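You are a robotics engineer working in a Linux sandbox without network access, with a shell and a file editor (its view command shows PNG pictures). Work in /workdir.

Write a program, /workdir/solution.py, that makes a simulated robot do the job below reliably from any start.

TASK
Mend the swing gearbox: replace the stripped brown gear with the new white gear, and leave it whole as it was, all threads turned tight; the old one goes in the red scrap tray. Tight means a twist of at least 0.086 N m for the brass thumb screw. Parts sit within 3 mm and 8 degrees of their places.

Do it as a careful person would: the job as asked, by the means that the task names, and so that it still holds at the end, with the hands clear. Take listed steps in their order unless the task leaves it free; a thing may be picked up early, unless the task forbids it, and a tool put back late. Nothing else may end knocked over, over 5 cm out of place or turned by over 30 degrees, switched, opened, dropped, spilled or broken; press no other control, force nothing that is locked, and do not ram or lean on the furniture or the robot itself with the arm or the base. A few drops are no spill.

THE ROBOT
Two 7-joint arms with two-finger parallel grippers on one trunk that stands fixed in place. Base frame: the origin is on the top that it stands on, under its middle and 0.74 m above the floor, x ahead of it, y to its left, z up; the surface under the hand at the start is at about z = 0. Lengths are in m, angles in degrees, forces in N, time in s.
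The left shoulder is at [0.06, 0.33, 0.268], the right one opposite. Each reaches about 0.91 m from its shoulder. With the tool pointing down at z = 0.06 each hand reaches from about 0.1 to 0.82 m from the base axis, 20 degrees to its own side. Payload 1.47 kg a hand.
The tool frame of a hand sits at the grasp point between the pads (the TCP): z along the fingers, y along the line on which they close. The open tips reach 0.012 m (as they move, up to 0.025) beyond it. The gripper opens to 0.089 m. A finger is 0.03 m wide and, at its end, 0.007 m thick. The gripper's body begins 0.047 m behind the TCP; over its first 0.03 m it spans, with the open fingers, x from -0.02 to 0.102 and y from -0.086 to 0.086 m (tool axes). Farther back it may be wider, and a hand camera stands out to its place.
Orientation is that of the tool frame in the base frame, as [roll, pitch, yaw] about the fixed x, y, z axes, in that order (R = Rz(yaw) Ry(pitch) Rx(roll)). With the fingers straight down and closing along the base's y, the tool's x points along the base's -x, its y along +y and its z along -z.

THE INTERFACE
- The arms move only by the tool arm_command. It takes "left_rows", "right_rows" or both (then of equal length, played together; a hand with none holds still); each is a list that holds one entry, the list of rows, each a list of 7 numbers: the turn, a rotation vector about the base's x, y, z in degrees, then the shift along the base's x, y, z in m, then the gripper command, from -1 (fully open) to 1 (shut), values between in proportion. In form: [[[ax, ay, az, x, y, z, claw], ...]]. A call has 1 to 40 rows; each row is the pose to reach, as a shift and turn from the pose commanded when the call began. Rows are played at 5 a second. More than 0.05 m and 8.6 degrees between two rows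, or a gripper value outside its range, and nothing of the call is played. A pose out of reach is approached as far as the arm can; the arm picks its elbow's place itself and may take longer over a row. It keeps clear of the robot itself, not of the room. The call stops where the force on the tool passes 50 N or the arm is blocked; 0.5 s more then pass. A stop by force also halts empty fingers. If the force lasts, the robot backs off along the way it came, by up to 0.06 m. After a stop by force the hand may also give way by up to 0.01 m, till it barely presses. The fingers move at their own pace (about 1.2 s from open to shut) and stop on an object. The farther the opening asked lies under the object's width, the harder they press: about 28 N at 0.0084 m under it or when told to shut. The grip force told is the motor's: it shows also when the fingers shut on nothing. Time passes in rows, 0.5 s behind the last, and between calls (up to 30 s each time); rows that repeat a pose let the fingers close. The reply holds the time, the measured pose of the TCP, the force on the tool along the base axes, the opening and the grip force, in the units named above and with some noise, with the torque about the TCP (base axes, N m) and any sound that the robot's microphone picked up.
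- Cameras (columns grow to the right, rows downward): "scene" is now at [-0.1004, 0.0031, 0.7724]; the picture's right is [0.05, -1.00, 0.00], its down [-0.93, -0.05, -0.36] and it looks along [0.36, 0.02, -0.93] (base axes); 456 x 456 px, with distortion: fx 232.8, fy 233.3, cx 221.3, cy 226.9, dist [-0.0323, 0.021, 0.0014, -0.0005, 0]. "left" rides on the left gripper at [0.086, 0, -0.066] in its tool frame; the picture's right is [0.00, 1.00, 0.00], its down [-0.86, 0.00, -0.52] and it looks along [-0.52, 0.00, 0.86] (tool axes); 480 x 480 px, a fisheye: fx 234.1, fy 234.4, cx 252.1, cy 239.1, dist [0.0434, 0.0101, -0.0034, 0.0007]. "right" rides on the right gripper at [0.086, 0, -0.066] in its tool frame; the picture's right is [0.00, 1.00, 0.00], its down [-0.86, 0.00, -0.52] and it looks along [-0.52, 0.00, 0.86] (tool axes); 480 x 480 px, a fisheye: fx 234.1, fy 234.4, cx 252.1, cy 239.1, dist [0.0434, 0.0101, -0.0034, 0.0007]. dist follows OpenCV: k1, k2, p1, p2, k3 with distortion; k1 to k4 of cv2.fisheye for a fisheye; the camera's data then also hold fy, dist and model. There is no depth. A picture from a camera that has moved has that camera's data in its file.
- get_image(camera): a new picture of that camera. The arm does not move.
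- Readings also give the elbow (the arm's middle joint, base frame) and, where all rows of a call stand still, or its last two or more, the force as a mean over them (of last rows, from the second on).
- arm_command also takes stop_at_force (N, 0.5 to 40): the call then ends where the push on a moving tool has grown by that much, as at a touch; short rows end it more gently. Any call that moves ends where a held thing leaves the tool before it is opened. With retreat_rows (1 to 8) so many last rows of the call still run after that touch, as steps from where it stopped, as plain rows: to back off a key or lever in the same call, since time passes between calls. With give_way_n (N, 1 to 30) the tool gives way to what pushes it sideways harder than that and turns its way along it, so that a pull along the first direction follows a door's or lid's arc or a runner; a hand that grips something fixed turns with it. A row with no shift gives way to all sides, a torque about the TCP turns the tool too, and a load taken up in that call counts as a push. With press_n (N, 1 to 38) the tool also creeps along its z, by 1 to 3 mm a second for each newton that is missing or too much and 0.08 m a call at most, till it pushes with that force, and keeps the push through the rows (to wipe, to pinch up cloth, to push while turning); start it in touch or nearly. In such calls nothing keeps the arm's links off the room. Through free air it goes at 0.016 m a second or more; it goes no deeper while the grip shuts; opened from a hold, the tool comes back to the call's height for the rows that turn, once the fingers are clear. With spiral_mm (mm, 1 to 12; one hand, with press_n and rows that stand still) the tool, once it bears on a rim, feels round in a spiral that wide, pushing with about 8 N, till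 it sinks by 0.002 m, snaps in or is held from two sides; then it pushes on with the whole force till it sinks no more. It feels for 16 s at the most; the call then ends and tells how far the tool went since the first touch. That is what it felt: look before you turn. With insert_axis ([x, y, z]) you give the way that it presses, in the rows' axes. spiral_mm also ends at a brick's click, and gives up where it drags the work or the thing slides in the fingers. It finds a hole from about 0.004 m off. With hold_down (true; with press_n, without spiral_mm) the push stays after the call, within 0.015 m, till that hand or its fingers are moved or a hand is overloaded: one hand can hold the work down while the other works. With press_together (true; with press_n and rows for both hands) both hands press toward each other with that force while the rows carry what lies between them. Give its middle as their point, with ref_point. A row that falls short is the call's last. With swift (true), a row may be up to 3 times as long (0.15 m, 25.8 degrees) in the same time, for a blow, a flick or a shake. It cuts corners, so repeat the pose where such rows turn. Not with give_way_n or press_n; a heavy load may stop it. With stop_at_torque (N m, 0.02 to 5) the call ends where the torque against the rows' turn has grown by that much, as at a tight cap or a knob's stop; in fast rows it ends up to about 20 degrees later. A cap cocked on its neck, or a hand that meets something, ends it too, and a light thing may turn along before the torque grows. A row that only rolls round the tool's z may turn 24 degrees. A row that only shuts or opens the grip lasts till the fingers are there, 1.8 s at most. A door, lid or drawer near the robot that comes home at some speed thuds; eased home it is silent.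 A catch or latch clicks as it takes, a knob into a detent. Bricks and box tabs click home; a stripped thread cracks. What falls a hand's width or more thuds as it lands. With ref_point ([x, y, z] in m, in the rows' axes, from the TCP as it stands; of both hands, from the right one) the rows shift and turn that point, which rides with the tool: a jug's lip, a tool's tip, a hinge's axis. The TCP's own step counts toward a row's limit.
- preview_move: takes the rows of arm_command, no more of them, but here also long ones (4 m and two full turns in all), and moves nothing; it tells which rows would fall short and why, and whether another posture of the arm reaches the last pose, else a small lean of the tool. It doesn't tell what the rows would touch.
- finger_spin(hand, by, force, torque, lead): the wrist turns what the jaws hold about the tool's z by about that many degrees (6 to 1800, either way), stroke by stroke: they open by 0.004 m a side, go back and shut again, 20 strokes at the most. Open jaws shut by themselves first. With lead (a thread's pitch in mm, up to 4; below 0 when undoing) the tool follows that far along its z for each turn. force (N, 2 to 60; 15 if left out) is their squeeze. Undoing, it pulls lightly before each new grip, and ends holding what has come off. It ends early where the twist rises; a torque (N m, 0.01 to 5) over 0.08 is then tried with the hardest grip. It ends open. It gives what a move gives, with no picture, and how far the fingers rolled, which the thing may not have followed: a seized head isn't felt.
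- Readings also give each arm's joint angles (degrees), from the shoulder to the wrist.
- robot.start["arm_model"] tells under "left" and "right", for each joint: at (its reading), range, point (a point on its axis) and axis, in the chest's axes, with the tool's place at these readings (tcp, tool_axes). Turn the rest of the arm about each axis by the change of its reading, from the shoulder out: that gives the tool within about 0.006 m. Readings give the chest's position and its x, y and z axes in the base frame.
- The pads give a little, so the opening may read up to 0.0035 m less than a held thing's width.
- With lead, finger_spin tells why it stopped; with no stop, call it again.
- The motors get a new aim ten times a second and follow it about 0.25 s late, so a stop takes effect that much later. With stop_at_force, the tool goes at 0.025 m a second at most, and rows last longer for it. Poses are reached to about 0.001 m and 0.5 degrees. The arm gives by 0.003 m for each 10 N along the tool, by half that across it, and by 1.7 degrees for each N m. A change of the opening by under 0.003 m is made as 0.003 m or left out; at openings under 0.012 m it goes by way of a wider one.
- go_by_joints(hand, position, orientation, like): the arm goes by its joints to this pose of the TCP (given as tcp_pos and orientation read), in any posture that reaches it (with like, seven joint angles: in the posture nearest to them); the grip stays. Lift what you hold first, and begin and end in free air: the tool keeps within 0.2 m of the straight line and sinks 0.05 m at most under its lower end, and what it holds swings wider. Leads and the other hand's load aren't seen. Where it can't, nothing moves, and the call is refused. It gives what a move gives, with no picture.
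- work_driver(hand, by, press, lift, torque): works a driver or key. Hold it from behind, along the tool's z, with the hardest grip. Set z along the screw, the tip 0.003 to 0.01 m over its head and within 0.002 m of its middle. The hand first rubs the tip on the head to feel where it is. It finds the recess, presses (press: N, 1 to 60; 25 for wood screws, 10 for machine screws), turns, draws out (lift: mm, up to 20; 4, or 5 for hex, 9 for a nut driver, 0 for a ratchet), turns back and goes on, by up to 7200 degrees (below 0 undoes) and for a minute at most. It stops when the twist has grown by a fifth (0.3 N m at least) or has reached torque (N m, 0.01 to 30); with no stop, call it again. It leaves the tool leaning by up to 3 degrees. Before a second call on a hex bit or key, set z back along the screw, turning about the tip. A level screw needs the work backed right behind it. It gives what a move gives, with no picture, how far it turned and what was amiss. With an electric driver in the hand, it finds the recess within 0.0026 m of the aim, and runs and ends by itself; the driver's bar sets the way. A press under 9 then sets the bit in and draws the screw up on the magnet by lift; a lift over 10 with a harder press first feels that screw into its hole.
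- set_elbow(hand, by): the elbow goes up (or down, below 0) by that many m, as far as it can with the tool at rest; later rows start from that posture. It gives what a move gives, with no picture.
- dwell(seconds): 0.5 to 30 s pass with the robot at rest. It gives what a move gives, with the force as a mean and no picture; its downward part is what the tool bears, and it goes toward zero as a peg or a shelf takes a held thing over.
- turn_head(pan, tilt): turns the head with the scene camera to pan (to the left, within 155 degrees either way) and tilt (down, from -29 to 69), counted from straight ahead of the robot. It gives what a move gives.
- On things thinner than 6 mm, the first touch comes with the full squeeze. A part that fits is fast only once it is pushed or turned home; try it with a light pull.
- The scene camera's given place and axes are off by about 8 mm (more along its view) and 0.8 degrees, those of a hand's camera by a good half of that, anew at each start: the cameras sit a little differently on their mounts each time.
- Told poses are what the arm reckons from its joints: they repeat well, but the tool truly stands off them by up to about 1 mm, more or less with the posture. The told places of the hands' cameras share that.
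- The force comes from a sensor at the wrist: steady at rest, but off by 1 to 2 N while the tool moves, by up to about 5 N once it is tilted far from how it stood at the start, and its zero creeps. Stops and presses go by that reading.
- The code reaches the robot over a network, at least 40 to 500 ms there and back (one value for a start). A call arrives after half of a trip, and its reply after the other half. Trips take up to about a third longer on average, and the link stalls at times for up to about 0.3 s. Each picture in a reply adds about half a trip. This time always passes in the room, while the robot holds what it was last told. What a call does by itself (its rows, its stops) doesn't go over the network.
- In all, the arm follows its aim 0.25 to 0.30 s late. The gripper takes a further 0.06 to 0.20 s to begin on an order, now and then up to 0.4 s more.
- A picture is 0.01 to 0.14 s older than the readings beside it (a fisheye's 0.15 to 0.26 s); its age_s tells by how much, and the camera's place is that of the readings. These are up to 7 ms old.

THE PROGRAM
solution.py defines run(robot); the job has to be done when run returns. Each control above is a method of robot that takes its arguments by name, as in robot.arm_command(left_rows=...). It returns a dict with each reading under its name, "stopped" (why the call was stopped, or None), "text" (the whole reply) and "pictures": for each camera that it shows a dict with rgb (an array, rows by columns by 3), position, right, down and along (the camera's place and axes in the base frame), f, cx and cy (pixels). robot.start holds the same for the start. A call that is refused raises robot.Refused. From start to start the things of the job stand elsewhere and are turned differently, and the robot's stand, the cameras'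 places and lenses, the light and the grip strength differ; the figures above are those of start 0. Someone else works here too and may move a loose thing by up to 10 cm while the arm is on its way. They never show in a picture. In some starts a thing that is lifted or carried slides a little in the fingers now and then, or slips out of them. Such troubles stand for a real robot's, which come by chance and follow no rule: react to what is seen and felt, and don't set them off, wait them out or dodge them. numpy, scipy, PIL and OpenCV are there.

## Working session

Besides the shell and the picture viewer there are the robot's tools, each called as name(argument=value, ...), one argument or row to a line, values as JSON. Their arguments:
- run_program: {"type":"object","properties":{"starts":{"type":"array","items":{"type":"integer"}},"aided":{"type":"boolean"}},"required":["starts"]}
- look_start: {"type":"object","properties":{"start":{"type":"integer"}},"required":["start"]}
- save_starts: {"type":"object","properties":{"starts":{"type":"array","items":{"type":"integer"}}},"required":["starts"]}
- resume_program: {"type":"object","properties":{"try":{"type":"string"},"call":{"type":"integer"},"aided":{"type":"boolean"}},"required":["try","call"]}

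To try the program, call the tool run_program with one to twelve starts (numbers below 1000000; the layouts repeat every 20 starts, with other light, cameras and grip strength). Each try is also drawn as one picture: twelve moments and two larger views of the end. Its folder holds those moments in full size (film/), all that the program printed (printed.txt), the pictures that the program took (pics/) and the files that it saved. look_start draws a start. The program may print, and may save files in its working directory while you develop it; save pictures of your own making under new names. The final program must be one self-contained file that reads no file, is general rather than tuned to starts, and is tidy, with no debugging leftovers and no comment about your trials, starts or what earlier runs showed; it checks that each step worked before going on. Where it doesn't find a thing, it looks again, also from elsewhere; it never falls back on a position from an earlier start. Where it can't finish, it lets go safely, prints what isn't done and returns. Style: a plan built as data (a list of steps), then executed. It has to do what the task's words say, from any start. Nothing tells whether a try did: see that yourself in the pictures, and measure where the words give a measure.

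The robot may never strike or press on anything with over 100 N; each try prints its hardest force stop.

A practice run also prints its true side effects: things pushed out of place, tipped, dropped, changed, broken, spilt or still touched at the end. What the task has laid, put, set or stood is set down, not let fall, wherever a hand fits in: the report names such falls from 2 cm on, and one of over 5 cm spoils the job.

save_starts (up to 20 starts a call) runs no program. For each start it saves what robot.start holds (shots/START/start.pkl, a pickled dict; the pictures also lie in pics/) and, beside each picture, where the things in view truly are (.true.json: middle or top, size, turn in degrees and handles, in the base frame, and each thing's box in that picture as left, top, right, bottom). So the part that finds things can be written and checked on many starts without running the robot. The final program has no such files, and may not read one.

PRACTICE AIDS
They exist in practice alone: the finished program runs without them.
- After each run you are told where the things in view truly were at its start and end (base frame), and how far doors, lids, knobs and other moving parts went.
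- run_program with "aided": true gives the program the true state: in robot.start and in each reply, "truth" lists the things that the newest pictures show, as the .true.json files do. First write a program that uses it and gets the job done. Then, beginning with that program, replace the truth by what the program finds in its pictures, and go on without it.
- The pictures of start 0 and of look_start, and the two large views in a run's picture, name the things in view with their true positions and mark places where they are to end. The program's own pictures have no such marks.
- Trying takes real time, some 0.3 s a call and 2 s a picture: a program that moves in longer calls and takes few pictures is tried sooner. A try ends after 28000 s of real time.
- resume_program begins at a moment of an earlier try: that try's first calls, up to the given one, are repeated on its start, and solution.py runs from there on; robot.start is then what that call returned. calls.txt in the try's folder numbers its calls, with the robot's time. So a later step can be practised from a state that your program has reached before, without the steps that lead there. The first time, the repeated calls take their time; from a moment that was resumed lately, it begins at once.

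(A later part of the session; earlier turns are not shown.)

```bash
cd /workdir && sed -n 520,1000p solution.py
```

```text
    value may be off. The bodies around, given in the base frame, only hide things.
    """
    start, spread = np.array(start, float), np.array(spread, float)
    fit = Fit(start)
    for reach in reaches:
        slopes, gaps, weights = [], [], []
        for view in views:
            bodies = scene(fit.values, view)
            nudged = [scene(fit.values + 0.01 * step, view) for step in np.diag(spread)]
            for index, outline in enumerate(view.contour(bodies, around)):
                if len(outline):
                    pixels, normals = view.normals(outline, bodies[index][1])
                    moves = [view.pixels(carried(other[index][1], outline[:, :3])) - pixels for other in nudged]
                    gap, weight = nearest_edges(view, pixels, normals, reach)
                    slopes.append(100 * np.sum(np.array(moves) * normals, axis=-1).T)
                    gaps.append(gap)
                    weights.append(weight)
        if not gaps:
            return Fit(fit.values)
        slope, gap, weight = np.vstack(slopes), np.concatenate(gaps), np.concatenate(weights)
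        step = np.zeros(len(start))
        for _ in range(6):
            trust = weight / (1 + ((gap - slope @ step) / (0.5 * reach)) ** 2) ** 2
            normal = slope.T @ (slope * trust[:, None]) + np.eye(len(start))
            step = np.linalg.solve(normal, slope.T @ (gap * trust) - (fit.values - start) / spread)
        fit = Fit(fit.values + step * spread, float(np.mean(weight * (np.abs(gap - slope @ step) < 0.8))), len(gap))
    return fit


def fit_pose(views, kind, pose, spread, around=(), reaches=(3, 2, 1.5, 1, 1)):
    """Refines a pose by shifts along and turns about the base's axes, within spread. Gives the pose and the fit."""
    middle = shift(*kind.middle(pose))
    rest = inverse(middle) @ pose
    free = np.nonzero(spread)[0]

    def placed(values):
        change = np.zeros(6)
        change[free] = values
        return shift(*change[:3]) @ middle @ turn(*change[3:]) @ rest

    fit = fit_outline(views, lambda values, view: [(kind.shape, view.to_camera @ placed(values))],
                      np.zeros(len(free)), np.array(spread)[free], reaches, around)
    return placed(fit.values), fit


def colour_share(view, kind, pose, around=()):
    """How much of what would show of a thing at this pose has its colour."""
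    corners = kind.shape.points(view.to_camera @ pose)
    pairs = np.random.default_rng(0).integers(len(corners), size=(2, 400))
    points = corners[pairs].mean(0)
    reach = kind.shape.entry(view.to_camera @ pose, points)
    seen = np.isfinite(reach) & view.shows(points)
    for shape, other in around:
        seen &= shape.entry(view.to_camera @ other, points) > reach
    if seen.sum() < 60:
        return 0.0
    return float(sample(view.colours[kind.colour], view.pixels(points[seen])[None]).mean())

# ---------------------------------------------------------------------------- what is known of the bench

LOOK_ALIKE = [{"pale"}, {"brass", "brown"}]


@dataclass
class Sighting:
    merit: float
    pose: np.ndarray
    nest: str = "loose"


class Bench:
    """The things on the bench and the room between them, as the pictures showed them."""

    def __init__(self):
        self.knob = Thing("knob", KNOB, shift(z=0.095), 0.0014)
        self.screws = [Thing(name, SCREW, shift(x, 0, 0.067), PITCH * THREAD_TURNS)
                       for name, x in (("near screw", -EAR), ("far screw", EAR))]
        self.cover = Thing("cover", COVER, shift(z=0.072))
        self.old_gear = Thing("brown gear", OLD_GEAR, shift(z=0.056))
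        self.new_gear = Thing("white gear", NEW_GEAR, shift(z=0.056))
        self.block = Thing("screw block", BLOCK)
        self.tray = Thing("scrap tray", TRAY)
        self.things = [self.knob, *self.screws, self.cover, self.old_gear, self.new_gear, self.block, self.tray]
        self.gearbox = None
        self.clutter = np.zeros(GRID.shape[:2])

    def seat_of(self, part):
        return self.gearbox @ part.seat

    def holes(self):
        """The poses of screws that stand in the block."""
        return [self.block.pose @ shift(side * BLOCK_HOLE, 0, 0.01) for side in (-1, 1)]

    def bodies(self, but=()):
        fixed = [] if self.gearbox is None else [(shape, self.gearbox) for shape in (STAND, WORKS, FIXING_TABS)]
        return fixed + [thing.body for thing in self.things
                        if thing.pose is not None and thing.nest != "hand" and thing not in but]

    def note(self, thing, sighting):
        """Takes in where a thing was seen. Screws that stand in the block go along with it."""
        if thing is self.block and thing.pose is not None:
            if abs(wrapped(heading(sighting.pose) - heading(thing.pose))) > 90:
                sighting.pose = sighting.pose @ turn(z=180)
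            for screw in self.screws:
                if screw.nest == "block":
                    screw.pose = sighting.pose @ inverse(thing.pose) @ screw.pose
        thing.pose, thing.nest = sighting.pose, sighting.nest

    # -- room

    def map_out(self, views):
        """Marks what these views show as bare mat, and gives everything unknown a height.

        Small things count as 3 cm high. What fills the far side is the leaflet, whose face leans back.
        """
        known = ndimage.binary_dilation(self._footprints(), iterations=8)
        for view in views:
            known |= ndimage.binary_opening(view.top("mat", 0) > 0.6, iterations=2)
        taken = ndimage.binary_opening(~known, iterations=2)
        wide = ndimage.binary_opening(taken, np.ones((35, 35))) & (GRID[..., 0] > 0.3)
        tall = ndimage.binary_dilation(wide, np.ones((3, 3)), iterations=12, mask=taken)
        behind = CELL * np.cumsum(tall, axis=0) * tall
        self.clutter = ndimage.maximum_filter(np.maximum(0.03 * taken, np.minimum(2.8 * behind, 0.275)), size=7)

    def _footprints(self, but=()):
        covered = np.zeros(GRID.shape[:2], np.uint8)
        for shape, pose in self.bodies(but):
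            cv2.fillConvexPoly(covered, cv2.convexHull(np.c_[cells(shape.points(pose))[::-1]].astype(np.int32)), 1)
        return covered > 0

    def room(self, bodies, but=()):
        """The least room that these bodies leave to all that stands on the bench."""
        least = 0.05
        for body in bodies:
            points = body[0].points(body[1])
            under = self.clutter[cells(points)]
            least = min(least, (points[:, 2] - under)[under > 0].min(initial=least))
            low, high = points.min(0) - least, points.max(0) + least
            for other in [*self.bodies(but), (OWN_BODY, np.eye(4))]:
                corners = other[0].points(other[1])
                if np.all(corners.max(0) > low) and np.all(corners.min(0) < high):
                    least = min(least, gap_between(body, other))
        return least

    def bare_spots(self, part):
        """Places on the mat with room for a part, the handiest first."""
        size = np.hypot(*part.kind.shape.edges[:, :2].T).max()
        bare = CELL * ndimage.distance_transform_edt(~self._footprints([part]) & (self.clutter == 0)) - size
        reach = np.linalg.norm(GRID - SHOULDER[:2], axis=-1)
        merit = np.minimum(bare, 0.05) - 0.2 * np.linalg.norm(GRID - self.gearbox[:2, 3], axis=-1)
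        merit = np.where(bare > 0.015, merit - 0.5 * np.abs(reach - np.clip(reach, 0.26, 0.45)), -1)
        spots = []
        while merit.max() > -1 and len(spots) < 6:
            spots.append(GRID.reshape(-1, 2)[merit.argmax()])
            merit[np.linalg.norm(GRID - spots[-1], axis=-1) < 0.05] = -1
        return spots

    def avoid(self, pose):
        """Marks a place where something unknown was felt."""
        near = np.linalg.norm(GRID - pose[:2, 3], axis=-1) < 0.02
        self.clutter[near] = np.maximum(self.clutter[near], 0.03)

    def is_at(self, part, goal):
        if goal in ("seat", "block") or part.nest == "hand":
            return part.nest == goal
        middle = part.kind.middle(part.pose)
        return middle[2] < 0.02 if goal == "mat" else TRAY.shape.depth(self.tray.pose, middle[None])[0] > 0.003

    def _ground(self, thing, start, ray):
        """The height at which a ray meets something that the thing could lie on."""
        bearers = self.bodies(but=[other for other in self.things if other.kind.round or other is thing])
        reach = min(shape.entry(shift(*-start) @ pose, ray[None])[0] for shape, pose in bearers)
        return start[2] + reach * ray[2] if thing.kind.holds and np.isfinite(reach) else 0.0

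    # -- finding things

    def find_gearbox(self, views):
        """Takes the gearbox to be where most of the views show it. False if none does."""
        poses = [seen.pose for seen in map(self._gearbox_in, views) if seen.merit > 0.15]
        if poses:
            marks = np.array([carried(pose, [0, 0.05, 0]) for pose in poses])
            typical = poses[np.linalg.norm(marks - marks[:, None], axis=-1).sum(0).argmin()]
            self._set_gearbox(shift(*np.median(poses, axis=0)[:2, 3]) @ turn(z=heading(typical)))
        return bool(poses)

    @staticmethod
    def _gearbox_in(view):
        """The best match for a dark knob between two brass heads, over a pale cover."""
        def around(colour, z):
            return cv2.GaussianBlur(view.top(colour, z), (0, 0), 0.004 / CELL)
        brass, dark, pale = around("brass", 0.095), around("dark", 0.115), around("pale", 0.075)
        places = GRID[dark > 0.4]
        best = Sighting(0.0, None)
        for angle in range(-180, 180, 3) if len(places) else ():
            def at(x, y):
                return cells(places + carried(turn(z=angle), [x, y, 0])[:2])
            merit = (dark[at(0, 0)] * brass[at(-EAR, 0)] * brass[at(EAR, 0)]
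                     * pale[at(-0.018, -0.04)] * pale[at(0.018, -0.04)])
            if merit.max() > best.merit:
                best = Sighting(float(merit.max()), shift(*places[merit.argmax()]) @ turn(z=angle))
        return best

    def measure_gearbox(self, views):
        """Fits the closed gearbox and the camera's error on its mount to views from several sides."""
        parts = [self.knob, self.cover, *self.screws]

        def error(values):
            return shift(*values[3:6]) @ turn(*values[6:])

        def scene(values, view):
            box = inverse(view.told @ error(values)) @ shift(*values[:2]) @ turn(z=values[2])
            return [(STAND, box), *((part.kind.shape, box @ part.seat) for part in parts)]

        start = [*self.gearbox[:2, 3], heading(self.gearbox), *np.zeros(6)]
        spread = [0.008, 0.008, 4, 0.005, 0.005, 0.005, 0.6, 0.6, 0.6]
        fit = fit_outline(views, scene, start, spread, (14, 12, 10, 8, 6, 4, 3, 2, 1.5, 1, 1), [(WORKS, self.gearbox)])
        self._set_gearbox(shift(*fit.values[:2]) @ turn(z=fit.values[2]))
        return error(fit.values), fit.support

    def _set_gearbox(self, pose):
        self.gearbox = pose
        for part in (self.knob, self.cover, self.old_gear, *self.screws):
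            part.pose, part.nest, part.firm = self.seat_of(part), "seat", part.kind in (KNOB, SCREW)

    def find(self, thing, view):
        """The likeliest sighting of a thing in a view, or None."""
        around = self.bodies(but=[thing])
        sightings = [self._in_nest(thing, view, pose, nest, around) for pose, nest in self._nests(thing)]
        for place in self._peaks(thing.kind, view):
            sightings += self._loose(thing, view, place, around)
        sightings = [seen for seen in sightings if seen is not None and not self._is_other(thing, seen)]
        for seen in sightings:
            seen.merit -= 0.2 * sum(apart(seen.pose, missed) < 0.015 for missed in thing.missed_at)
            if thing.pose is not None:
                seen.merit += 0.2 * ramp(apart(seen.pose, thing.pose), 0.15, 0)
        return max((seen for seen in sightings if seen.merit > 1.1), key=lambda seen: seen.merit, default=None)

    def _nests(self, thing):
        if thing.seat is None:
            return []
        seat = self.seat_of(thing)
        nests = [(seat @ turn(z=angle), "seat") for angle in ((0,) if thing.kind.round else range(-24, 25, 4))]
        if thing.kind is SCREW:
            nests += [(seat @ shift(z=thing.rise), "seat"), *((hole, "block") for hole in self.holes())]
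        if thing.nest == "fallen":
            nests.append((thing.pose, "fallen"))
        return nests

    def _is_other(self, thing, seen):
        """Whether something else is known to be there."""
        middle = thing.kind.middle(seen.pose)
        loose = seen.nest == "loose"
        if loose and thing.pose is not None and self.clutter[cells(middle)] > 0:
            return True
        if thing.kind.colour == "pale" and FIXING_TABS.depth(self.gearbox, middle[None] - (0, 0, 0.013))[0] > -0.003:
            return True
        return any(other is not thing and other.nest != "hand" and other.pose is not None
                   and (other.kind is thing.kind or loose and {other.kind.colour, thing.kind.colour} in LOOK_ALIKE)
                   and other.kind.shape.depth(other.pose, middle[None])[0] > -0.003 for other in self.things)

    def _in_nest(self, thing, view, pose, nest, around):
        if np.linalg.norm(pose[:3, 3] - view.camera[:3, 3]) > 0.3:
            return None
        kind = thing.kind
        spread = (0.0003, 0.0003, 0.002, 0, 0, 0 if kind.round else 3) if nest == "seat" else (0.002, 0.002, 0, 0, 0, 0)
        found, fit = fit_pose([view], kind, pose, spread, around, (4, 3, 2, 1.5, 1, 1))
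        share = colour_share(view, kind, found, around)
        if fit.count < 25 or fit.support < 0.35 or share < 0.45 or np.linalg.norm(found[:3, 3] - pose[:3, 3]) > 0.004:
            return None
        if abs(found[2, 3] - pose[2, 3]) < 0.001:
            found[2, 3] = pose[2, 3]
        merit = fit.support + share + 0.3
        return Sighting(merit, found, "loose" if thing.doubted and merit < 1.75 else nest)

    @staticmethod
    def _peaks(kind, view):
        """Places of the grid where a patch of the thing's colour and size stands out."""
        colour = view.top(kind.colour)
        size = 0.6 * kind.radius / CELL
        response = cv2.GaussianBlur(colour, (0, 0), size) - cv2.GaussianBlur(colour, (0, 0), 2.5 * size)
        peaks = (response == ndimage.maximum_filter(response, int(3 * size))) & (response > 0.1)
        return GRID[peaks][np.argsort(-response[peaks])[:14]]

    def _loose(self, thing, view, place, around):
        """Sightings near a place of the grid, one for each way in which the thing may rest there."""
        kind, eye = thing.kind, view.camera[:3, 3]
        ground = self._ground(thing, eye, np.append(place, GRID_HEIGHT) - eye)

        def on_ray(spot, z):
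            return eye[:2] + (spot - eye[:2]) * (eye[2] - z) / (eye[2] - GRID_HEIGHT)

        half = int((1.5 * kind.radius + 0.018) / CELL * eye[2] / max(eye[2] - ground, 0.05))
        slack = int((0.4 * kind.radius + 0.006) / CELL)
        steps = CELL * np.arange(-half - slack, half + slack + 1)
        patch = level(place + np.stack(np.meshgrid(steps, steps, indexing="ij"), axis=-1), GRID_HEIGHT)
        shown = view.shows(carried(view.to_camera, patch), 0.001)
        colour, mat = (sample(view.colours[name], view.project(patch)) * shown for name in (kind.colour, "mat"))
        rays = (patch[slack:-slack, slack:-slack] - eye).reshape(-1, 3)
        sightings = []
        for rests in kind.resting_poses(15):
            trials = []
            for rest in shift(z=ground) @ rests:
                height = kind.middle(rest)[2]
                inner = np.isfinite(kind.shape.entry(shift(*-eye) @ shift(*on_ray(place, height)) @ rest, rays))
                inner = inner.reshape(2 * half + 1, -1).astype(np.float32)
                ring = cv2.dilate(inner, np.ones((7, 7))) - inner
                if inner.sum() and ring.sum():
                    match = cv2.matchTemplate(colour, inner / inner.sum() - ring / ring.sum(), cv2.TM_CCORR)
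                    i, j = np.unravel_index(match.argmax(), match.shape)
                    on_mat = np.sum(mat[i:i + len(ring), j:j + len(ring)] * ring) / ring.sum()
                    if match[i, j] > 0.3 and (ground > 0 or on_mat > 0.2):
                        spot = on_ray(place + CELL * np.array([i - slack, j - slack]), height)
                        trials.append((float(match[i, j]), shift(*spot) @ rest))
            for match, pose in sorted(trials, key=lambda trial: -trial[0])[:3]:
                spread = (0.003, 0.003, 0, 0, 0, 10 * (len(rests) > 1))
                pose, fit = fit_pose([view], kind, pose, spread, around, (4, 3, 2, 1.5, 1, 1))
                if fit.count >= 20 and fit.support > 0.3:
                    sightings.append(Sighting(match + fit.support, pose))
        return sightings

    def find_fallen(self, part, views):
        """The sighting of a part that may lie any way round, from close views on several sides, or None."""
        kind, around = part.kind, self.bodies(but=[part])
        steps = np.arange(-0.016, 0.017, 0.002)
        points = kind.middle(part.pose) + np.stack(np.meshgrid(steps, steps, 1.5 * steps), axis=-1).reshape(-1, 3)
        agreed = np.ones(len(points))
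        for view in views:
            blur = 0.4 * kind.radius * view.focal[0] / np.linalg.norm(kind.middle(part.pose) - view.camera[:3, 3])
            colour = cv2.GaussianBlur(view.colours[kind.colour], (0, 0), blur)
            agreed *= 0.1 + sample(colour, view.project(points)[None])[0]
        patch = points[agreed.argmax()]
        bulk = kind.shape.edges[:, :3].mean(0)

        def fitted(pose, tumbles, reaches):
            spread = (0.003, 0.003, 0.003, 12, 12, 12) if tumbles else (0.004, 0.004, 0, 0, 0, 12)
            pose, fit = fit_pose(views, kind, pose, spread, around, reaches)
            share = np.mean([colour_share(view, kind, pose, around) for view in views])
            return Sighting(fit.support * (fit.count > 50) + share + 0.1 * (not tumbles), pose, "fallen")

        def best_of(starts, tumbles):
            rough = sorted((fitted(pose, tumbles, (6, 4, 2)) for pose in starts), key=lambda seen: -seen.merit)
            return [fitted(seen.pose, tumbles, (3, 2, 1.5, 1, 1)) for seen in rough[:6]]

        ground = self._ground(part, patch, np.array([0, 0, -1.0]))
        resting = [shift(*(patch - carried(rest, bulk))[:2], ground) @ rest
                   for rests in kind.resting_poses(30) for rest in rests]
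        anyhow = [shift(*patch) @ turn(z=azimuth) @ turn(y=angle) @ shift(*-bulk) for angle in range(0, 181, 22)
                  for azimuth in np.linspace(0, 360, int(1 + 14 * np.sin(np.radians(angle))), endpoint=False)]
        if not kind.round:
            resting = [part.pose]
            anyhow = [shift(z=z) @ part.pose @ turn(x, y) for x, y, z in product((-20, 0, 20), (-20, 0, 20), (0, 0.01))]
        sightings = best_of(resting, False) + best_of([part.pose, *anyhow], True)
        return max((seen for seen in sightings if seen.merit > 1.1 and not self._is_other(part, seen)),
                   key=lambda seen: seen.merit, default=None)

    def follow(self, thing, view, load):
        """Refines the pose of a thing that lies half hidden under the hand. False if it is no longer there."""
        around = [*self.bodies(but=[thing]), load]
        spread = (0.002, 0.002, 0, 0, 0, 2)
        pose, fit = fit_pose([view], thing.kind, thing.pose, spread, around, (5, 4, 3, 2, 1.5, 1, 1))
        if fit.support < 0.3 or apart(pose, thing.pose) > 0.005 or colour_share(view, thing.kind, pose, around) < 0.5:
            return False
        self.note(thing, Sighting(fit.support, pose))
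        return True


# ---------------------------------------------------------------------------- the arm

HOME = np.array([0.3, -0.2, 0.27, -90.0, 0.0])
HOME_JOINTS = [28, -40, 0, 145, 0, 70, -60]
ELBOW_HEIGHT = 0.56
LEFT_PARK = np.array([0.22, 0.5, 0.35])
WRIST = 0.247  # behind the TCP
SLIGHT_TILT = 17


def within_reach(stance):
    """The stance with its yaw counted within the wrist's range, or None if the arm can't take it."""
    wrist = carried(tool(stance), [0, 0, -WRIST]) - SHOULDER
    middle = np.degrees(np.arctan2(wrist[1], wrist[0])) - 180
    off = wrapped(stance[3] - middle)
    nearest = np.linalg.norm([*wrist[:2], max(wrist[2], 0)])  # on the way down to it
    return facing(stance, middle + off) if nearest > 0.175 and np.linalg.norm(wrist) < 0.68 and abs(off) < 155 else None


def is_roomy(stance):
    """Whether the hand stands so well out from the robot's own body that the arm is sure of room for itself."""
    wrist = carried(tool(stance), [0, 0, -WRIST])
    shoulders = np.array([SHOULDER, SHOULDER * (1, -1, 1)])
    return min(stance[0], wrist[0]) > 0.15 and np.linalg.norm(wrist - shoulders, axis=1).min() > 0.26


class Arm:
    """The right arm, moved from stance to stance."""

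    def __init__(self, robot):
        self.robot, self.reply = robot, robot.start
        self.mount = inverse(self.pose) @ camera_pose(robot.start["pictures"]["right"])
        self.camera_error = np.eye(4)
        self.opening = WIDEST
        self.sounds = ""
        self.aim = HOME
        self._take_stock()

    @property
    def pose(self):
        pose = shift(*self.reply["right_tcp_pos"])
        pose[:3, :3] = Rotation.from_euler("xyz", self.reply["right_orientation"], degrees=True).as_matrix()
        return pose

    @property
    def width(self):
        return self.reply["right_grip_width"]

    def _call(self, name, **arguments):
        self.reply = getattr(self.robot, name)(**arguments)
        self.sounds += str(self.reply.get("heard") or "")

    def _take_stock(self):
        """Counts on from where the tool is measured to be."""
        self.commanded = pose = self.pose
        yaw = self.aim[3] + wrapped(heading(pose @ turn(z=90)) - 90 - self.aim[3])
        tilt = np.degrees(np.arctan2(pose[:3, 2] @ turn(z=yaw)[:3, 0], -pose[2, 2]))
        self.aim = np.array([*pose[:3, 3], yaw, tilt if abs(tilt - self.aim[4]) > 3 else self.aim[4]])

    def _rows(self, stances, openings):
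        rows, last = [], np.zeros(3)
        for stance, opening in zip(stances, openings):
            short = turn_between(self.commanded, tool(stance))
            long = short * (1 - 360 / max(np.linalg.norm(short), 1e-9))
            last = short if np.linalg.norm(short - last) < np.linalg.norm(long - last) else long
            rows.append(np.r_[last, stance[:3] - self.commanded[:3, 3], 1 - 2 * opening / WIDEST].tolist())
        return [rows]

    def make_ready(self):
        """Parks the left hand and brings the right one over the bench."""
        way = between(np.zeros(5), np.r_[LEFT_PARK - self.reply["left_tcp_pos"], 0, 0], 0.03)
        self._call("arm_command", left_rows=[[[0, 0, 0, *step[:3].tolist(), -1] for step in way]])
        angles = Rotation.from_matrix(tool(HOME)[:3, :3]).as_euler("xyz", degrees=True)
        self._call("go_by_joints", hand="right", position=HOME[:3].tolist(), orientation=angles.tolist(),
                   like=HOME_JOINTS)
        self.aim = HOME
        self._take_stock()

    def lift_elbow(self):
        """Brings the elbow back up if it has swung out, so that the joints keep clear of their ends."""
        sunk = ELBOW_HEIGHT - self.reply["right_elbow"][2]
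        if sunk > 0.05 and abs(self.reply["right_joint angles"][4]) > 25 and abs(self.aim[4]) < SLIGHT_TILT:
            self._call("set_elbow", hand="right", by=sunk)
            self._take_stock()

    def look(self):
        picture = self.robot.get_image(camera="right")["pictures"]["right"]
        return View(picture, self.width, self.mount, self.camera_error)

    def can_follow(self, corners):
        """Whether the robot reckons that it reaches all these stances in turn."""
        ways = ([stance for a, b in zip([self.aim, *corners], corners) for stance in between(a, b, step, 500 * step)]
                for step in (0.02, 0.04, 0.08, 0.16, 0.3))
        way = next(way for way in ways if len(way) <= 40)
        reply = self.robot.preview_move(right_rows=self._rows(way, [self.opening] * len(way)))
        return "every row is in reach" in reply["text"]

    def play(self, stances, openings=None, **options):
        """One call through these stances. Tells whether it was stopped or fell well short."""
        openings = openings or [self.opening] * len(stances)
        self._call("arm_command", right_rows=self._rows(stances, openings), **options)
        self.aim, self.commanded, self.opening = stances[-1], tool(stances[-1]), openings[-1]
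        stopped = bool(self.reply["stopped"]) or not self.is_at(self.aim, 0.02)
        if stopped or "press_n" in options:
            self._take_stock()
        return stopped

    def go(self, stance, step=0.03, **options):
        """A straight move through free air. What it falls short by is made up for in the next one."""
        way = between(self.aim, stance, step)
        if any(self.play(way[first:first + 20], **options) for first in range(0, len(way), 20)):
            return True
        short = np.clip((self.pose[:3, 3] - stance[:3]) / 2, -0.0007, 0.0007)
        self.commanded = shift(*self.pose[:3, 3] - short - stance[:3]) @ tool(stance)
        self.commanded[:3, :3] = (turn(*turn_between(tool(stance), self.pose) / 2) @ tool(stance))[:3, :3]
```

```bash
cd /workdir && sed -n 1000,1420p solution.py
```

```text
        self.commanded[:3, :3] = (turn(*turn_between(tool(stance), self.pose) / 2) @ tool(stance))[:3, :3]
        return False

    def is_at(self, stance, within):
        turned = np.linalg.norm(turn_between(self.pose, tool(stance)))
        return turned < 3 and np.linalg.norm(self.pose[:3, 3] - stance[:3]) < within

    def settle(self, stance):
        for _ in range(4):
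            if np.allclose(self.aim, stance) and apart(self.pose, tool(stance)) < 0.0003 or self.go(stance, 0.005):
                return

    def lower(self, stance, step=0.002, force=3):
        """Feels its way down to a stance. Tells whether something bore it up on the way."""
        stopped_at = np.inf
        while self.go(stance, step, stop_at_force=force):
            if stopped_at - self.aim[2] < 0.0007:
                return True
            stopped_at, step = self.aim[2], 0.001
        return False

    def give_way(self):
        """Lets the next moves give way to the sideways push that the tool feels now."""
        push = np.clip(self.reply["right_wrist_force"][:2], -6, 6)
        self.commanded = shift(*-0.00013 * push) @ self.commanded

    def is_held_down(self):
        """A light pull on what the fingers hold. If it gives, the hand stays up."""
        start, height = self.aim, self.pose[2, 3]
        self.play(between(start, raised(start, 0.004), 0.001), stop_at_force=5)
        if self.pose[2, 3] - height > 0.0025:
            return False
        self.play([start])
        return True

    def set_fingers(self, opening):
        self._call("arm_command", right_rows=[[[0, 0, 0, 0, 0, 0, 1 - 2 * opening / WIDEST]] * 2])
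        self.opening = opening
        if self.reply["stopped"]:
            self._take_stock()

    def press(self, force, rows=2, **options):
        """Presses straight down where it stands. With a spiral, tells whether that found a way in."""
        self._take_stock()
        self.commanded = tool(self.aim)
        self.play([self.aim] * rows, press_n=force, **options)
        return "it sank" in self.reply["text"]

    def twist(self, torque):
        """Turns the screw between the fingers on with the hardest grip. Tells whether the twist rose to the torque."""
        self._call("finger_spin", hand="right", by=90, force=60, torque=torque, lead=1000 * PITCH)
        self._take_stock()
        self.opening = self.width
        return "rose to the torque" in self.reply["text"]


# ---------------------------------------------------------------------------- choosing grips, places and ways

HOVER = 0.05          # above a grip, for the last look
CLEARANCE = 0.015     # around the hand and its load on the way
LOWEST_WAY = 0.05     # over all loose things, wherever they are
SWINGS = sorted(range(-165, 181, 15), key=abs)
TILTS = (0, -8, 8, -15, 15, -25, 25, 32, -35, -45, -52, -58)
ASIDES = (0, 0.005, -0.005, 0.008, -0.008, 0.0105, -0.0105)

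# The leans at which a part may be let go, for each kind of goal. A part that can't be stood up at once is
# laid on its side for a new grip: "handy" so that the next grip can stand it up, "side" any way round.
LEANS = {"seat": (0,), "block": (0,), "mat": (0, 10, 20), "tray": (0, 90, 109, 180),
         "handy": (67, 90, 100, 110, 120), "side": (67, 90, 100, 110, 120), "upturned": (180,)}


@dataclass
class Grip:
    part: Thing
    hold: Hold
    stance: np.ndarray        # at which the part is taken
    held: np.ndarray          # the part's pose in the tool frame
    seems: np.ndarray = None  # how far off that the camera shows it

    def _fit(self, view, placed, start, spread, reaches):
        hand, shape = view.to_camera @ view.tool, self.part.kind.shape
        return fit_outline([view], lambda values, _: [(shape, hand @ placed(values))], start, spread, reaches)

    def _spun(self, angle):
        return self.held @ turn(z=0 if self.part.kind.round else angle)

    def close_at(self, pose):
        """Takes in the tool's true pose as the fingers close. Only across the pads do they centre the part."""
        middle = [0, 0, self.hold.height]
        off = carried(inverse(pose) @ self.part.pose, middle) - carried(self.held, middle)
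        self.held = shift(off[0], 0, off[2]) @ self.held

    def memorise(self, view):
        """Notes how the part shows between the fingers before it is lifted."""
        reaches = (4, 3, 2, 1.5, 1, 1) if self.part.kind.round else (10, 7, 5, 3, 2, 1, 1)
        spread = (0.001, 0.0005, 3)
        fit = self._fit(view, lambda values: shift(*values[:2]) @ self._spun(values[2]), np.zeros(3), spread, reaches)
        self.seems, self.held = shift(*fit.values[:2]), self._spun(fit.values[2])

    def update(self, view):
        """Sees whether the part has since slid, tipped or spun in the fingers."""
        kind, pivot = self.part.kind, shift(z=tip_reach(self.hold.width) - self.hold.depth)

        def slid(values):
            return pivot @ turn(y=values[1]) @ inverse(pivot) @ shift(z=values[0]) @ self._spun(values[2])

        def first_look(values):
            pose = view.to_camera @ view.tool @ self.seems @ slid(values)
            outline = view.contour([(kind.shape, pose)])[0]
            if len(outline) < 20:
                return 0.0
            gap, weight = nearest_edges(view, *view.normals(outline, pose), 2)
            return float(np.mean(weight / (1 + (gap / 1.5) ** 2)))

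        def refined(start, doubt):
            reaches = (3, 2, 1.5, 1, 1) if kind.round else (7, 5, 3, 2, 1, 1)
            spread = (0.002, 2 if start[1] else 0.01, 3)
            fit = self._fit(view, lambda values: self.seems @ slid(values), start, spread, reaches)
            return fit.support + colour_share(view, kind, view.tool @ self.seems @ slid(fit.values)) - doubt, fit.values

        fits = [refined(np.zeros(3), 0)]
        for pitches, doubt in (((0,), 0.1), ((-32, -24, -16, -8, 8, 16, 24, 32), 0.3)):
            starts = [(0.001 * slide, pitch, 0) for slide in range(-10, 16) for pitch in pitches]
            fits += [refined(start, doubt) for start in sorted(starts, key=first_look)[-3:]]
        merit, values = max(fits, key=lambda fit: fit[0])
        if merit > 0.7:
            self.held = slid(values * (abs(values[0]) > 0.0006, 1, 1))


@dataclass
class Place:
    stance: np.ndarray    # at which the part is let go
    entry: float          # how far above that the part is free of shaft or hole

    @property
    def hover(self):
        return raised(self.stance, self.entry + CLEARANCE)


def lowest(bodies):
    return min(shape.points(pose)[:, 2].min() for shape, pose in bodies)


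def is_like(a, b):
    """Whether the fingers stand much the same at these two stances."""
    return np.linalg.norm((a - b)[:3]) < 0.004 and abs(wrapped(a[3] - b[3])) < 10 and abs(a[4] - b[4]) < 10


def hand_at(stance, opening, grip=None):
    """The bodies of the hand and of what it holds."""
    pose = tool(stance)
    if grip is None:
        return [(hand_shape(opening, True), pose)]
    return [(hand_shape(grip.hold.width, True), pose), (grip.part.kind.shape, pose @ grip.held)]


def grip_on(part, hold, yaw, tilt=0.0, aside=0.0):
    """The grip with the hold this far aside of the pads' middle. The pads square the part's axis to their faces."""
    depth = min(hold.depth, 0.008 - 0.38 * abs(aside))
    pinch = shift(aside, 0, tip_reach(hold.width) - depth)
    stance = np.r_[carried(part.pose, [0, 0, hold.height]) - (tool([0, 0, 0, yaw, tilt]) @ pinch)[:3, 3], yaw, tilt]
    held = inverse(tool(stance)) @ part.pose
    squared = turn(*np.degrees(np.cross(held[:3, 2], held[:3, 2] * (1, 0, 1))))
    return Grip(part, hold, stance, pinch @ squared @ inverse(pinch) @ held)


class Planner:
    """Finds stances that the arm can take and that leave room to everything on the bench."""

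    def __init__(self, bench, arm):
        self.bench, self.arm = bench, arm
        self._righting_grips = lru_cache(maxsize=None)(self._righting_grips)
        self._can_right = lru_cache(maxsize=None)(self._can_right)

    @property
    def usual_yaw(self):
        """The fingers close along the line of the screws and the camera rides over the motor."""
        return heading(self.bench.gearbox) - 90

    def is_free(self, stance, opening, grip=None):
        bodies, reached = hand_at(stance, opening, grip), within_reach(stance)
        return (reached is not None and abs(reached[3] - stance[3]) < 1 and lowest(bodies) > LOWEST_WAY
                and self.bench.room(bodies) > CLEARANCE)

    def way(self, start, end, opening, grip=None):
        """The corners of the lowest clear way up, across and down; by the middle of the bench if need be.

        A hand that is tilted far stands upright for a wide swing, which would else wind the wrist up.
        """
        upright = [stance * (1, 1, 1, 1, 0) for stance in (start, end)]
        detour = [facing(HOME, np.clip(stance[3], -300, 0)) for stance in (start, end)]
        routes = [[start, end], [start, *detour, end]]
        wide = abs(end[3] - start[3]) > 20 or np.linalg.norm((end - start)[:2]) > 0.05
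        if wide and max(abs(start[4]), abs(end[4])) > SLIGHT_TILT:
            routes.insert(0, [start, *upright, end])
        for stances in routes:
            heights = max(start[2], end[2]) + 0.001 * np.arange(19) ** 2
            for height in heights[heights < 0.36]:
                corners = [raised(stance, height - stance[2]) for stance in stances]
                steps = [step for a, b in zip(corners, corners[1:]) for step in between(a, b, 0.015, 12)]
                if all(self.is_free(step, opening, grip) for step in [corners[0], *steps[::-1]]):
                    return [*corners, end]
        return None

    def _has_room(self, stance, opening, part, margin):
        """Whether the open hand has this much room at a stance, and comes down to it without touching anything."""
        needs = [(0, margin), *((by, max(margin, 0.001)) for by in (HOVER, 0.017, 0.033, 0.075))]
        return stance is not None and all(self.bench.room(hand_at(raised(stance, by), opening), but=[part]) > need
                                          for by, need in needs)

    def grips(self, part, stop):
        """All grips that suit a part's shape, clear the ground and can set it down at this stop, the plainest first."""
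        kind, pose = part.kind, part.pose
        slant = np.hypot(*pose[:2, 2])
        first = azimuth_of(pose) if slant > 0.1 else self.usual_yaw if kind.round else heading(pose) - 90
        yaws = [first + swing for swing in SWINGS if slant * abs(np.sin(np.radians(swing))) < 0.2]
        choices = product(ASIDES, TILTS, kind.holds, yaws)
        if part.nest == "seat":
            choices = [(0, 0, kind.holds[0], first)]
        for aside, tilt, hold, yaw in choices:
            grip = grip_on(part, hold, yaw, tilt, aside)
            if self._tilts(grip, stop):
                hand = hand_at(grip.stance, hold.width + 0.002)
                if lowest(hand) > 0.001 and gap_between(hand[0], part.body) > -0.0003:
                    yield grip

    def choose_grip(self, part, goal):
        """A grip and where it can take the part: to the goal, or to a stop where it can be gripped better."""
        self._righting_grips.cache_clear()
        self._can_right.cache_clear()
        lying = ["handy", "side", "upturned"] if lean(part.pose) > 45 else []
        stops = dict.fromkeys([goal, part.kind.stand, "mat", *lying])
        for stop, margin in [*product(stops, (0.005, 0.001)), *product(stops, (-0.004,))]:
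            targets = self._targets(part, stop)
            for grip in self.grips(part, stop):
                if any(is_like(grip.stance, blocked) for blocked in part.blocked):
                    continue
                grip.stance, opening = within_reach(grip.stance), grip.hold.opening
                if self._has_room(grip.stance, opening, part, margin) and any(self._places(grip, stop, targets)):
                    there = self.way(self.arm.aim, raised(grip.stance, HOVER), opening)
                    if there and self.arm.can_follow([*there, grip.stance]):
                        return grip, stop
        raise Mishap(f"the hand can't get at the {part.name}")

    def choose_place(self, grip, goal):
        for place in self._places(grip, goal, self._targets(grip.part, goal)):
            there = self.way(self.arm.aim, place.hover, 0, grip)
            if there and self.arm.can_follow([*there, place.stance]):
                return place
        return None

    def _targets(self, part, goal):
        """Where the part may stand for this goal, each with the height of the way in."""
        bench = self.bench
        if goal == "seat":
            pose = bench.seat_of(part) @ shift(z=part.rise)
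            return [(pose[:3, 3], (COVER_TOP if part.kind is SCREW else SHAFT_TOP) - pose[2, 3])]
        if goal == "block":
            others = [screw.pose for screw in bench.screws if screw is not part and screw.nest == "block"]
            holes = [hole for hole in bench.holes() if all(apart(hole, other) > 0.01 for other in others)]
            return [(hole[:3, 3], BLOCK.height - hole[2, 3]) for hole in holes]
        if goal == "tray":
            return [(carried(bench.tray.pose, [x, 0, 0.004]), 0.0) for x in (0, -0.015, 0.015)]
        return [(np.append(spot, 0), 0.0) for spot in bench.bare_spots(part)]

    @staticmethod
    def _tilts(grip, goal):
        """The tilts of the tool at which the part may be let go."""
        kind = grip.part.kind
        upright = np.degrees(np.arctan2(grip.held[0, 2], grip.held[2, 2])) + 180
        if goal == "seat":
            return [wrapped(upright)] if grip.hold is kind.holds[0] and abs(wrapped(upright)) < SLIGHT_TILT else []
        leans = [angle for angle in LEANS[goal] if goal != "mat" or angle <= kind.rights_itself]
        tilts = [wrapped(upright + sign * angle) for angle in leans for sign in ((1, -1) if angle % 180 else (1,))]
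        return [tilt for tilt in tilts if min(TILTS) - 1 < tilt < max(TILTS) + 1]

    def _places(self, grip, goal, targets):
        """All places among the targets where the hand has room to let its load go."""
        part = grip.part
        for tilt in self._tilts(grip, goal):
            hand, load = hand_at([0, 0, 0, 0, tilt], 0, grip)
            foot = load[1][:3, 3]
            if goal not in ("seat", "block"):
                foot = np.append(part.kind.middle(load[1])[:2], lowest([hand, load]))
                if lowest([load]) - foot[2] > 0.005:
                    continue
            first = self.usual_yaw if part.kind.round else heading(self.bench.gearbox) - heading(load[1])
            yaws = np.add(first, SWINGS if part.kind.round or goal != "seat" else [0])
            for yaw, (target, entry) in product(yaws, targets):
                if goal != "handy" or self._is_handy(part, tuple(target), turn(z=yaw) @ load[1]):
                    stance = within_reach(np.r_[target - carried(turn(z=yaw), foot), yaw, tilt])
                    if self._has_room(stance, grip.hold.opening, part, 0.001 if entry else 0.005):
                        yield Place(stance, entry)

    def _is_handy(self, part, spot, pose):
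        """Whether the next grip can stand up a part that is laid here, turned like this pose, even if it rolls."""
        rests = [angle for angle in part.kind.rests if abs(angle - lean(pose)) < 31]
        return all(self._can_right(part, spot, rest, 15 * (round(azimuth_of(pose) / 15) + roll))
                   for roll in (0, -1, 1) for rest in rests)

    def _can_right(self, part, spot, rest, azimuth):
        for grip in self._righting_grips(part, rest):
            position = carried(shift(*spot) @ turn(z=azimuth), grip.stance[:3])
            stance = within_reach(np.r_[position, grip.stance[3] + azimuth, grip.stance[4]])
            if self._has_room(stance, grip.hold.opening, part, 0.005) and is_roomy(stance):
                return True
        return False

    def _righting_grips(self, part, rest):
        """Some grips that can stand up a part which lies over the origin at this lean."""
        lying = replace(part, pose=part.kind.resting(rest), nest="loose")
        targets = self._targets(part, "mat")
        return list(islice((grip for grip in self.grips(lying, "mat") if any(self._places(grip, "mat", targets))), 6))

    def lookouts(self, thing, opening, grip):
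        """Stances from which to look for a thing: around its last place first, then all over the bench."""
        last = (self.bench.gearbox if thing.pose is None else thing.pose)[:2, 3]
        others = sorted(product((0.2, 0.36), np.arange(-0.48, 0.3, 0.14)), key=lambda spot: np.linalg.norm(last - spot))
        sides = (0, 90, -90, 45, -45, 180)
        for spot, swings in [(last, sides), (last, sides[1:]), (last, sides[2:]), *((spot, sides) for spot in others)]:
            stances = (within_reach(np.r_[carried(shift(*spot) @ turn(z=yaw), [0.05, 0, height]), yaw, 0])
                       for yaw in np.add(self.usual_yaw, swings) for height in (0.13, 0.17, 0.22))
            yield from self._first_free(stances, opening, grip)

    def side_views(self, part, opening):
        """Stances close over a part, from which the camera looks at it from different sides."""
        for swing in (0, 90, -90, 180, 45, -45, 135, -135):
            stances = (within_reach(np.r_[part.kind.middle(part.pose) + (0, 0, height), self.usual_yaw + swing, 0])
                       for height in (0.07, 0.1, 0.13, 0.16))
            yield from self._first_free(stances, opening)

    def _first_free(self, stances, opening, grip=None):
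        return islice((stance for stance in stances if stance is not None and self.is_free(stance, opening, grip)), 1)

    def stroke(self, stance, screw):
        """The least and the greatest yaw between which the hand can turn a screw."""
        def is_open(yaw):
            reached = within_reach(facing(stance, yaw))
            hand = hand_at(facing(stance, yaw), SCREW.holds[0].width)
            return reached is not None and abs(reached[3] - yaw) < 1 and self.bench.room(hand, but=[screw]) > 0.002
        high = stance[3] + 5 * sum(1 for _ in takewhile(is_open, stance[3] + np.arange(5, 111, 5)))
        low = stance[3] - 5 * sum(1 for _ in takewhile(is_open, np.arange(stance[3] - 5, high - 155, -5)))
        if high - low < 30:
            raise Trouble(f"there is no room to turn the {screw.name}")
        return low, high


# ---------------------------------------------------------------------------- the work

TRIES = 8
LOOKING = 0.05  # an opening at which the fingers hide little
TIGHT = 0.15    # N m, well over the 0.086 that is asked for
SEATED = 0.003  # how far above its seat the camera may show a part that is home
SURVEY = [HOME + (0, y, 0, 0, 0) for y in (0, 0.2, 0.4)]
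SURVEY_FURTHER = [np.array([0.34, y, 0.29, yaw, 0]) for y, yaw in ((0.1, 0), (-0.12, -5), (-0.4, -60))]
CLOSE_LOOKS = ((-135, 0.02), (-90, 0), (-90, 0.06), (-45, 0.02), (-10, 0), (-10, 0.05))  # yaw, and how far ahead


class Mender:
    """The skills that the plan is made of. Each one checks its outcome, and tries again or raises Trouble."""

    def __init__(self, robot):
        self.arm, self.bench = Arm(robot), Bench()
        self.planner = Planner(self.bench, self.arm)
        self.grip = None

    def carry_out(self, skill, *arguments):
        """Does one step. After a mishap the hand backs off, looks afresh for the part at issue and tries again."""
        for tried in range(TRIES):
            try:
                if tried:
                    self.back_off(*arguments[:1])
                return skill(self, *arguments)
            except Mishap as mishap:
                print(f"Mishap: {mishap}.")
        raise Trouble(f"it went wrong {TRIES} times")

    def back_off(self, part=None):
        self.move(raised(self.arm.aim, 0.02), 0.005)
        self.arm.lift_elbow()
        if part and self.grip is None:
            part.doubted = True
            self.seek(part)

    # -- moving and looking

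    def move(self, stance, step=0.03):
        stopped = self.arm.go(stance, step)
        self.check_load()
        if stopped:
            raise Mishap("the arm fell short")

    def check_load(self):
        if self.grip and self.arm.width < self.grip.hold.width - 0.003:
            part = self.grip.part
            self.let_go_of("loose")
            raise Mishap(f"the {part.name} slipped out of the fingers")

    def let_go_of(self, nest):
        part = self.grip.part
        part.pose, part.nest, self.grip = self.arm.pose @ self.grip.held, nest, None

    def travel(self, stance, opening=None):
        """Goes to a stance over everything that is in the way."""
        arm = self.arm
        opening = arm.opening if opening is None else opening
        corners = [stance]
        if np.linalg.norm((stance - arm.aim)[:2]) > 0.01 or np.linalg.norm((stance - arm.aim)[3:]) > 10:
            corners = self.planner.way(arm.aim, stance, max(opening, arm.width), self.grip)
        if corners is None:
            raise Mishap("there is no clear way")
        for corner in corners:
            if corner is not corners[0] or corner is stance:
                arm.opening = opening
            fingers_to_move = corner is stance and not self.grip and abs(arm.width - opening) > 0.003
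            plumb = np.all(np.abs(corner - arm.aim) < (0.001, 0.001, np.inf, 1, 1))
            if fingers_to_move or not np.allclose(corner, arm.aim):
                self.move(corner, 0.008 if plumb and self.grip else 0.025)
            if corner is not stance:
                arm.lift_elbow()
```

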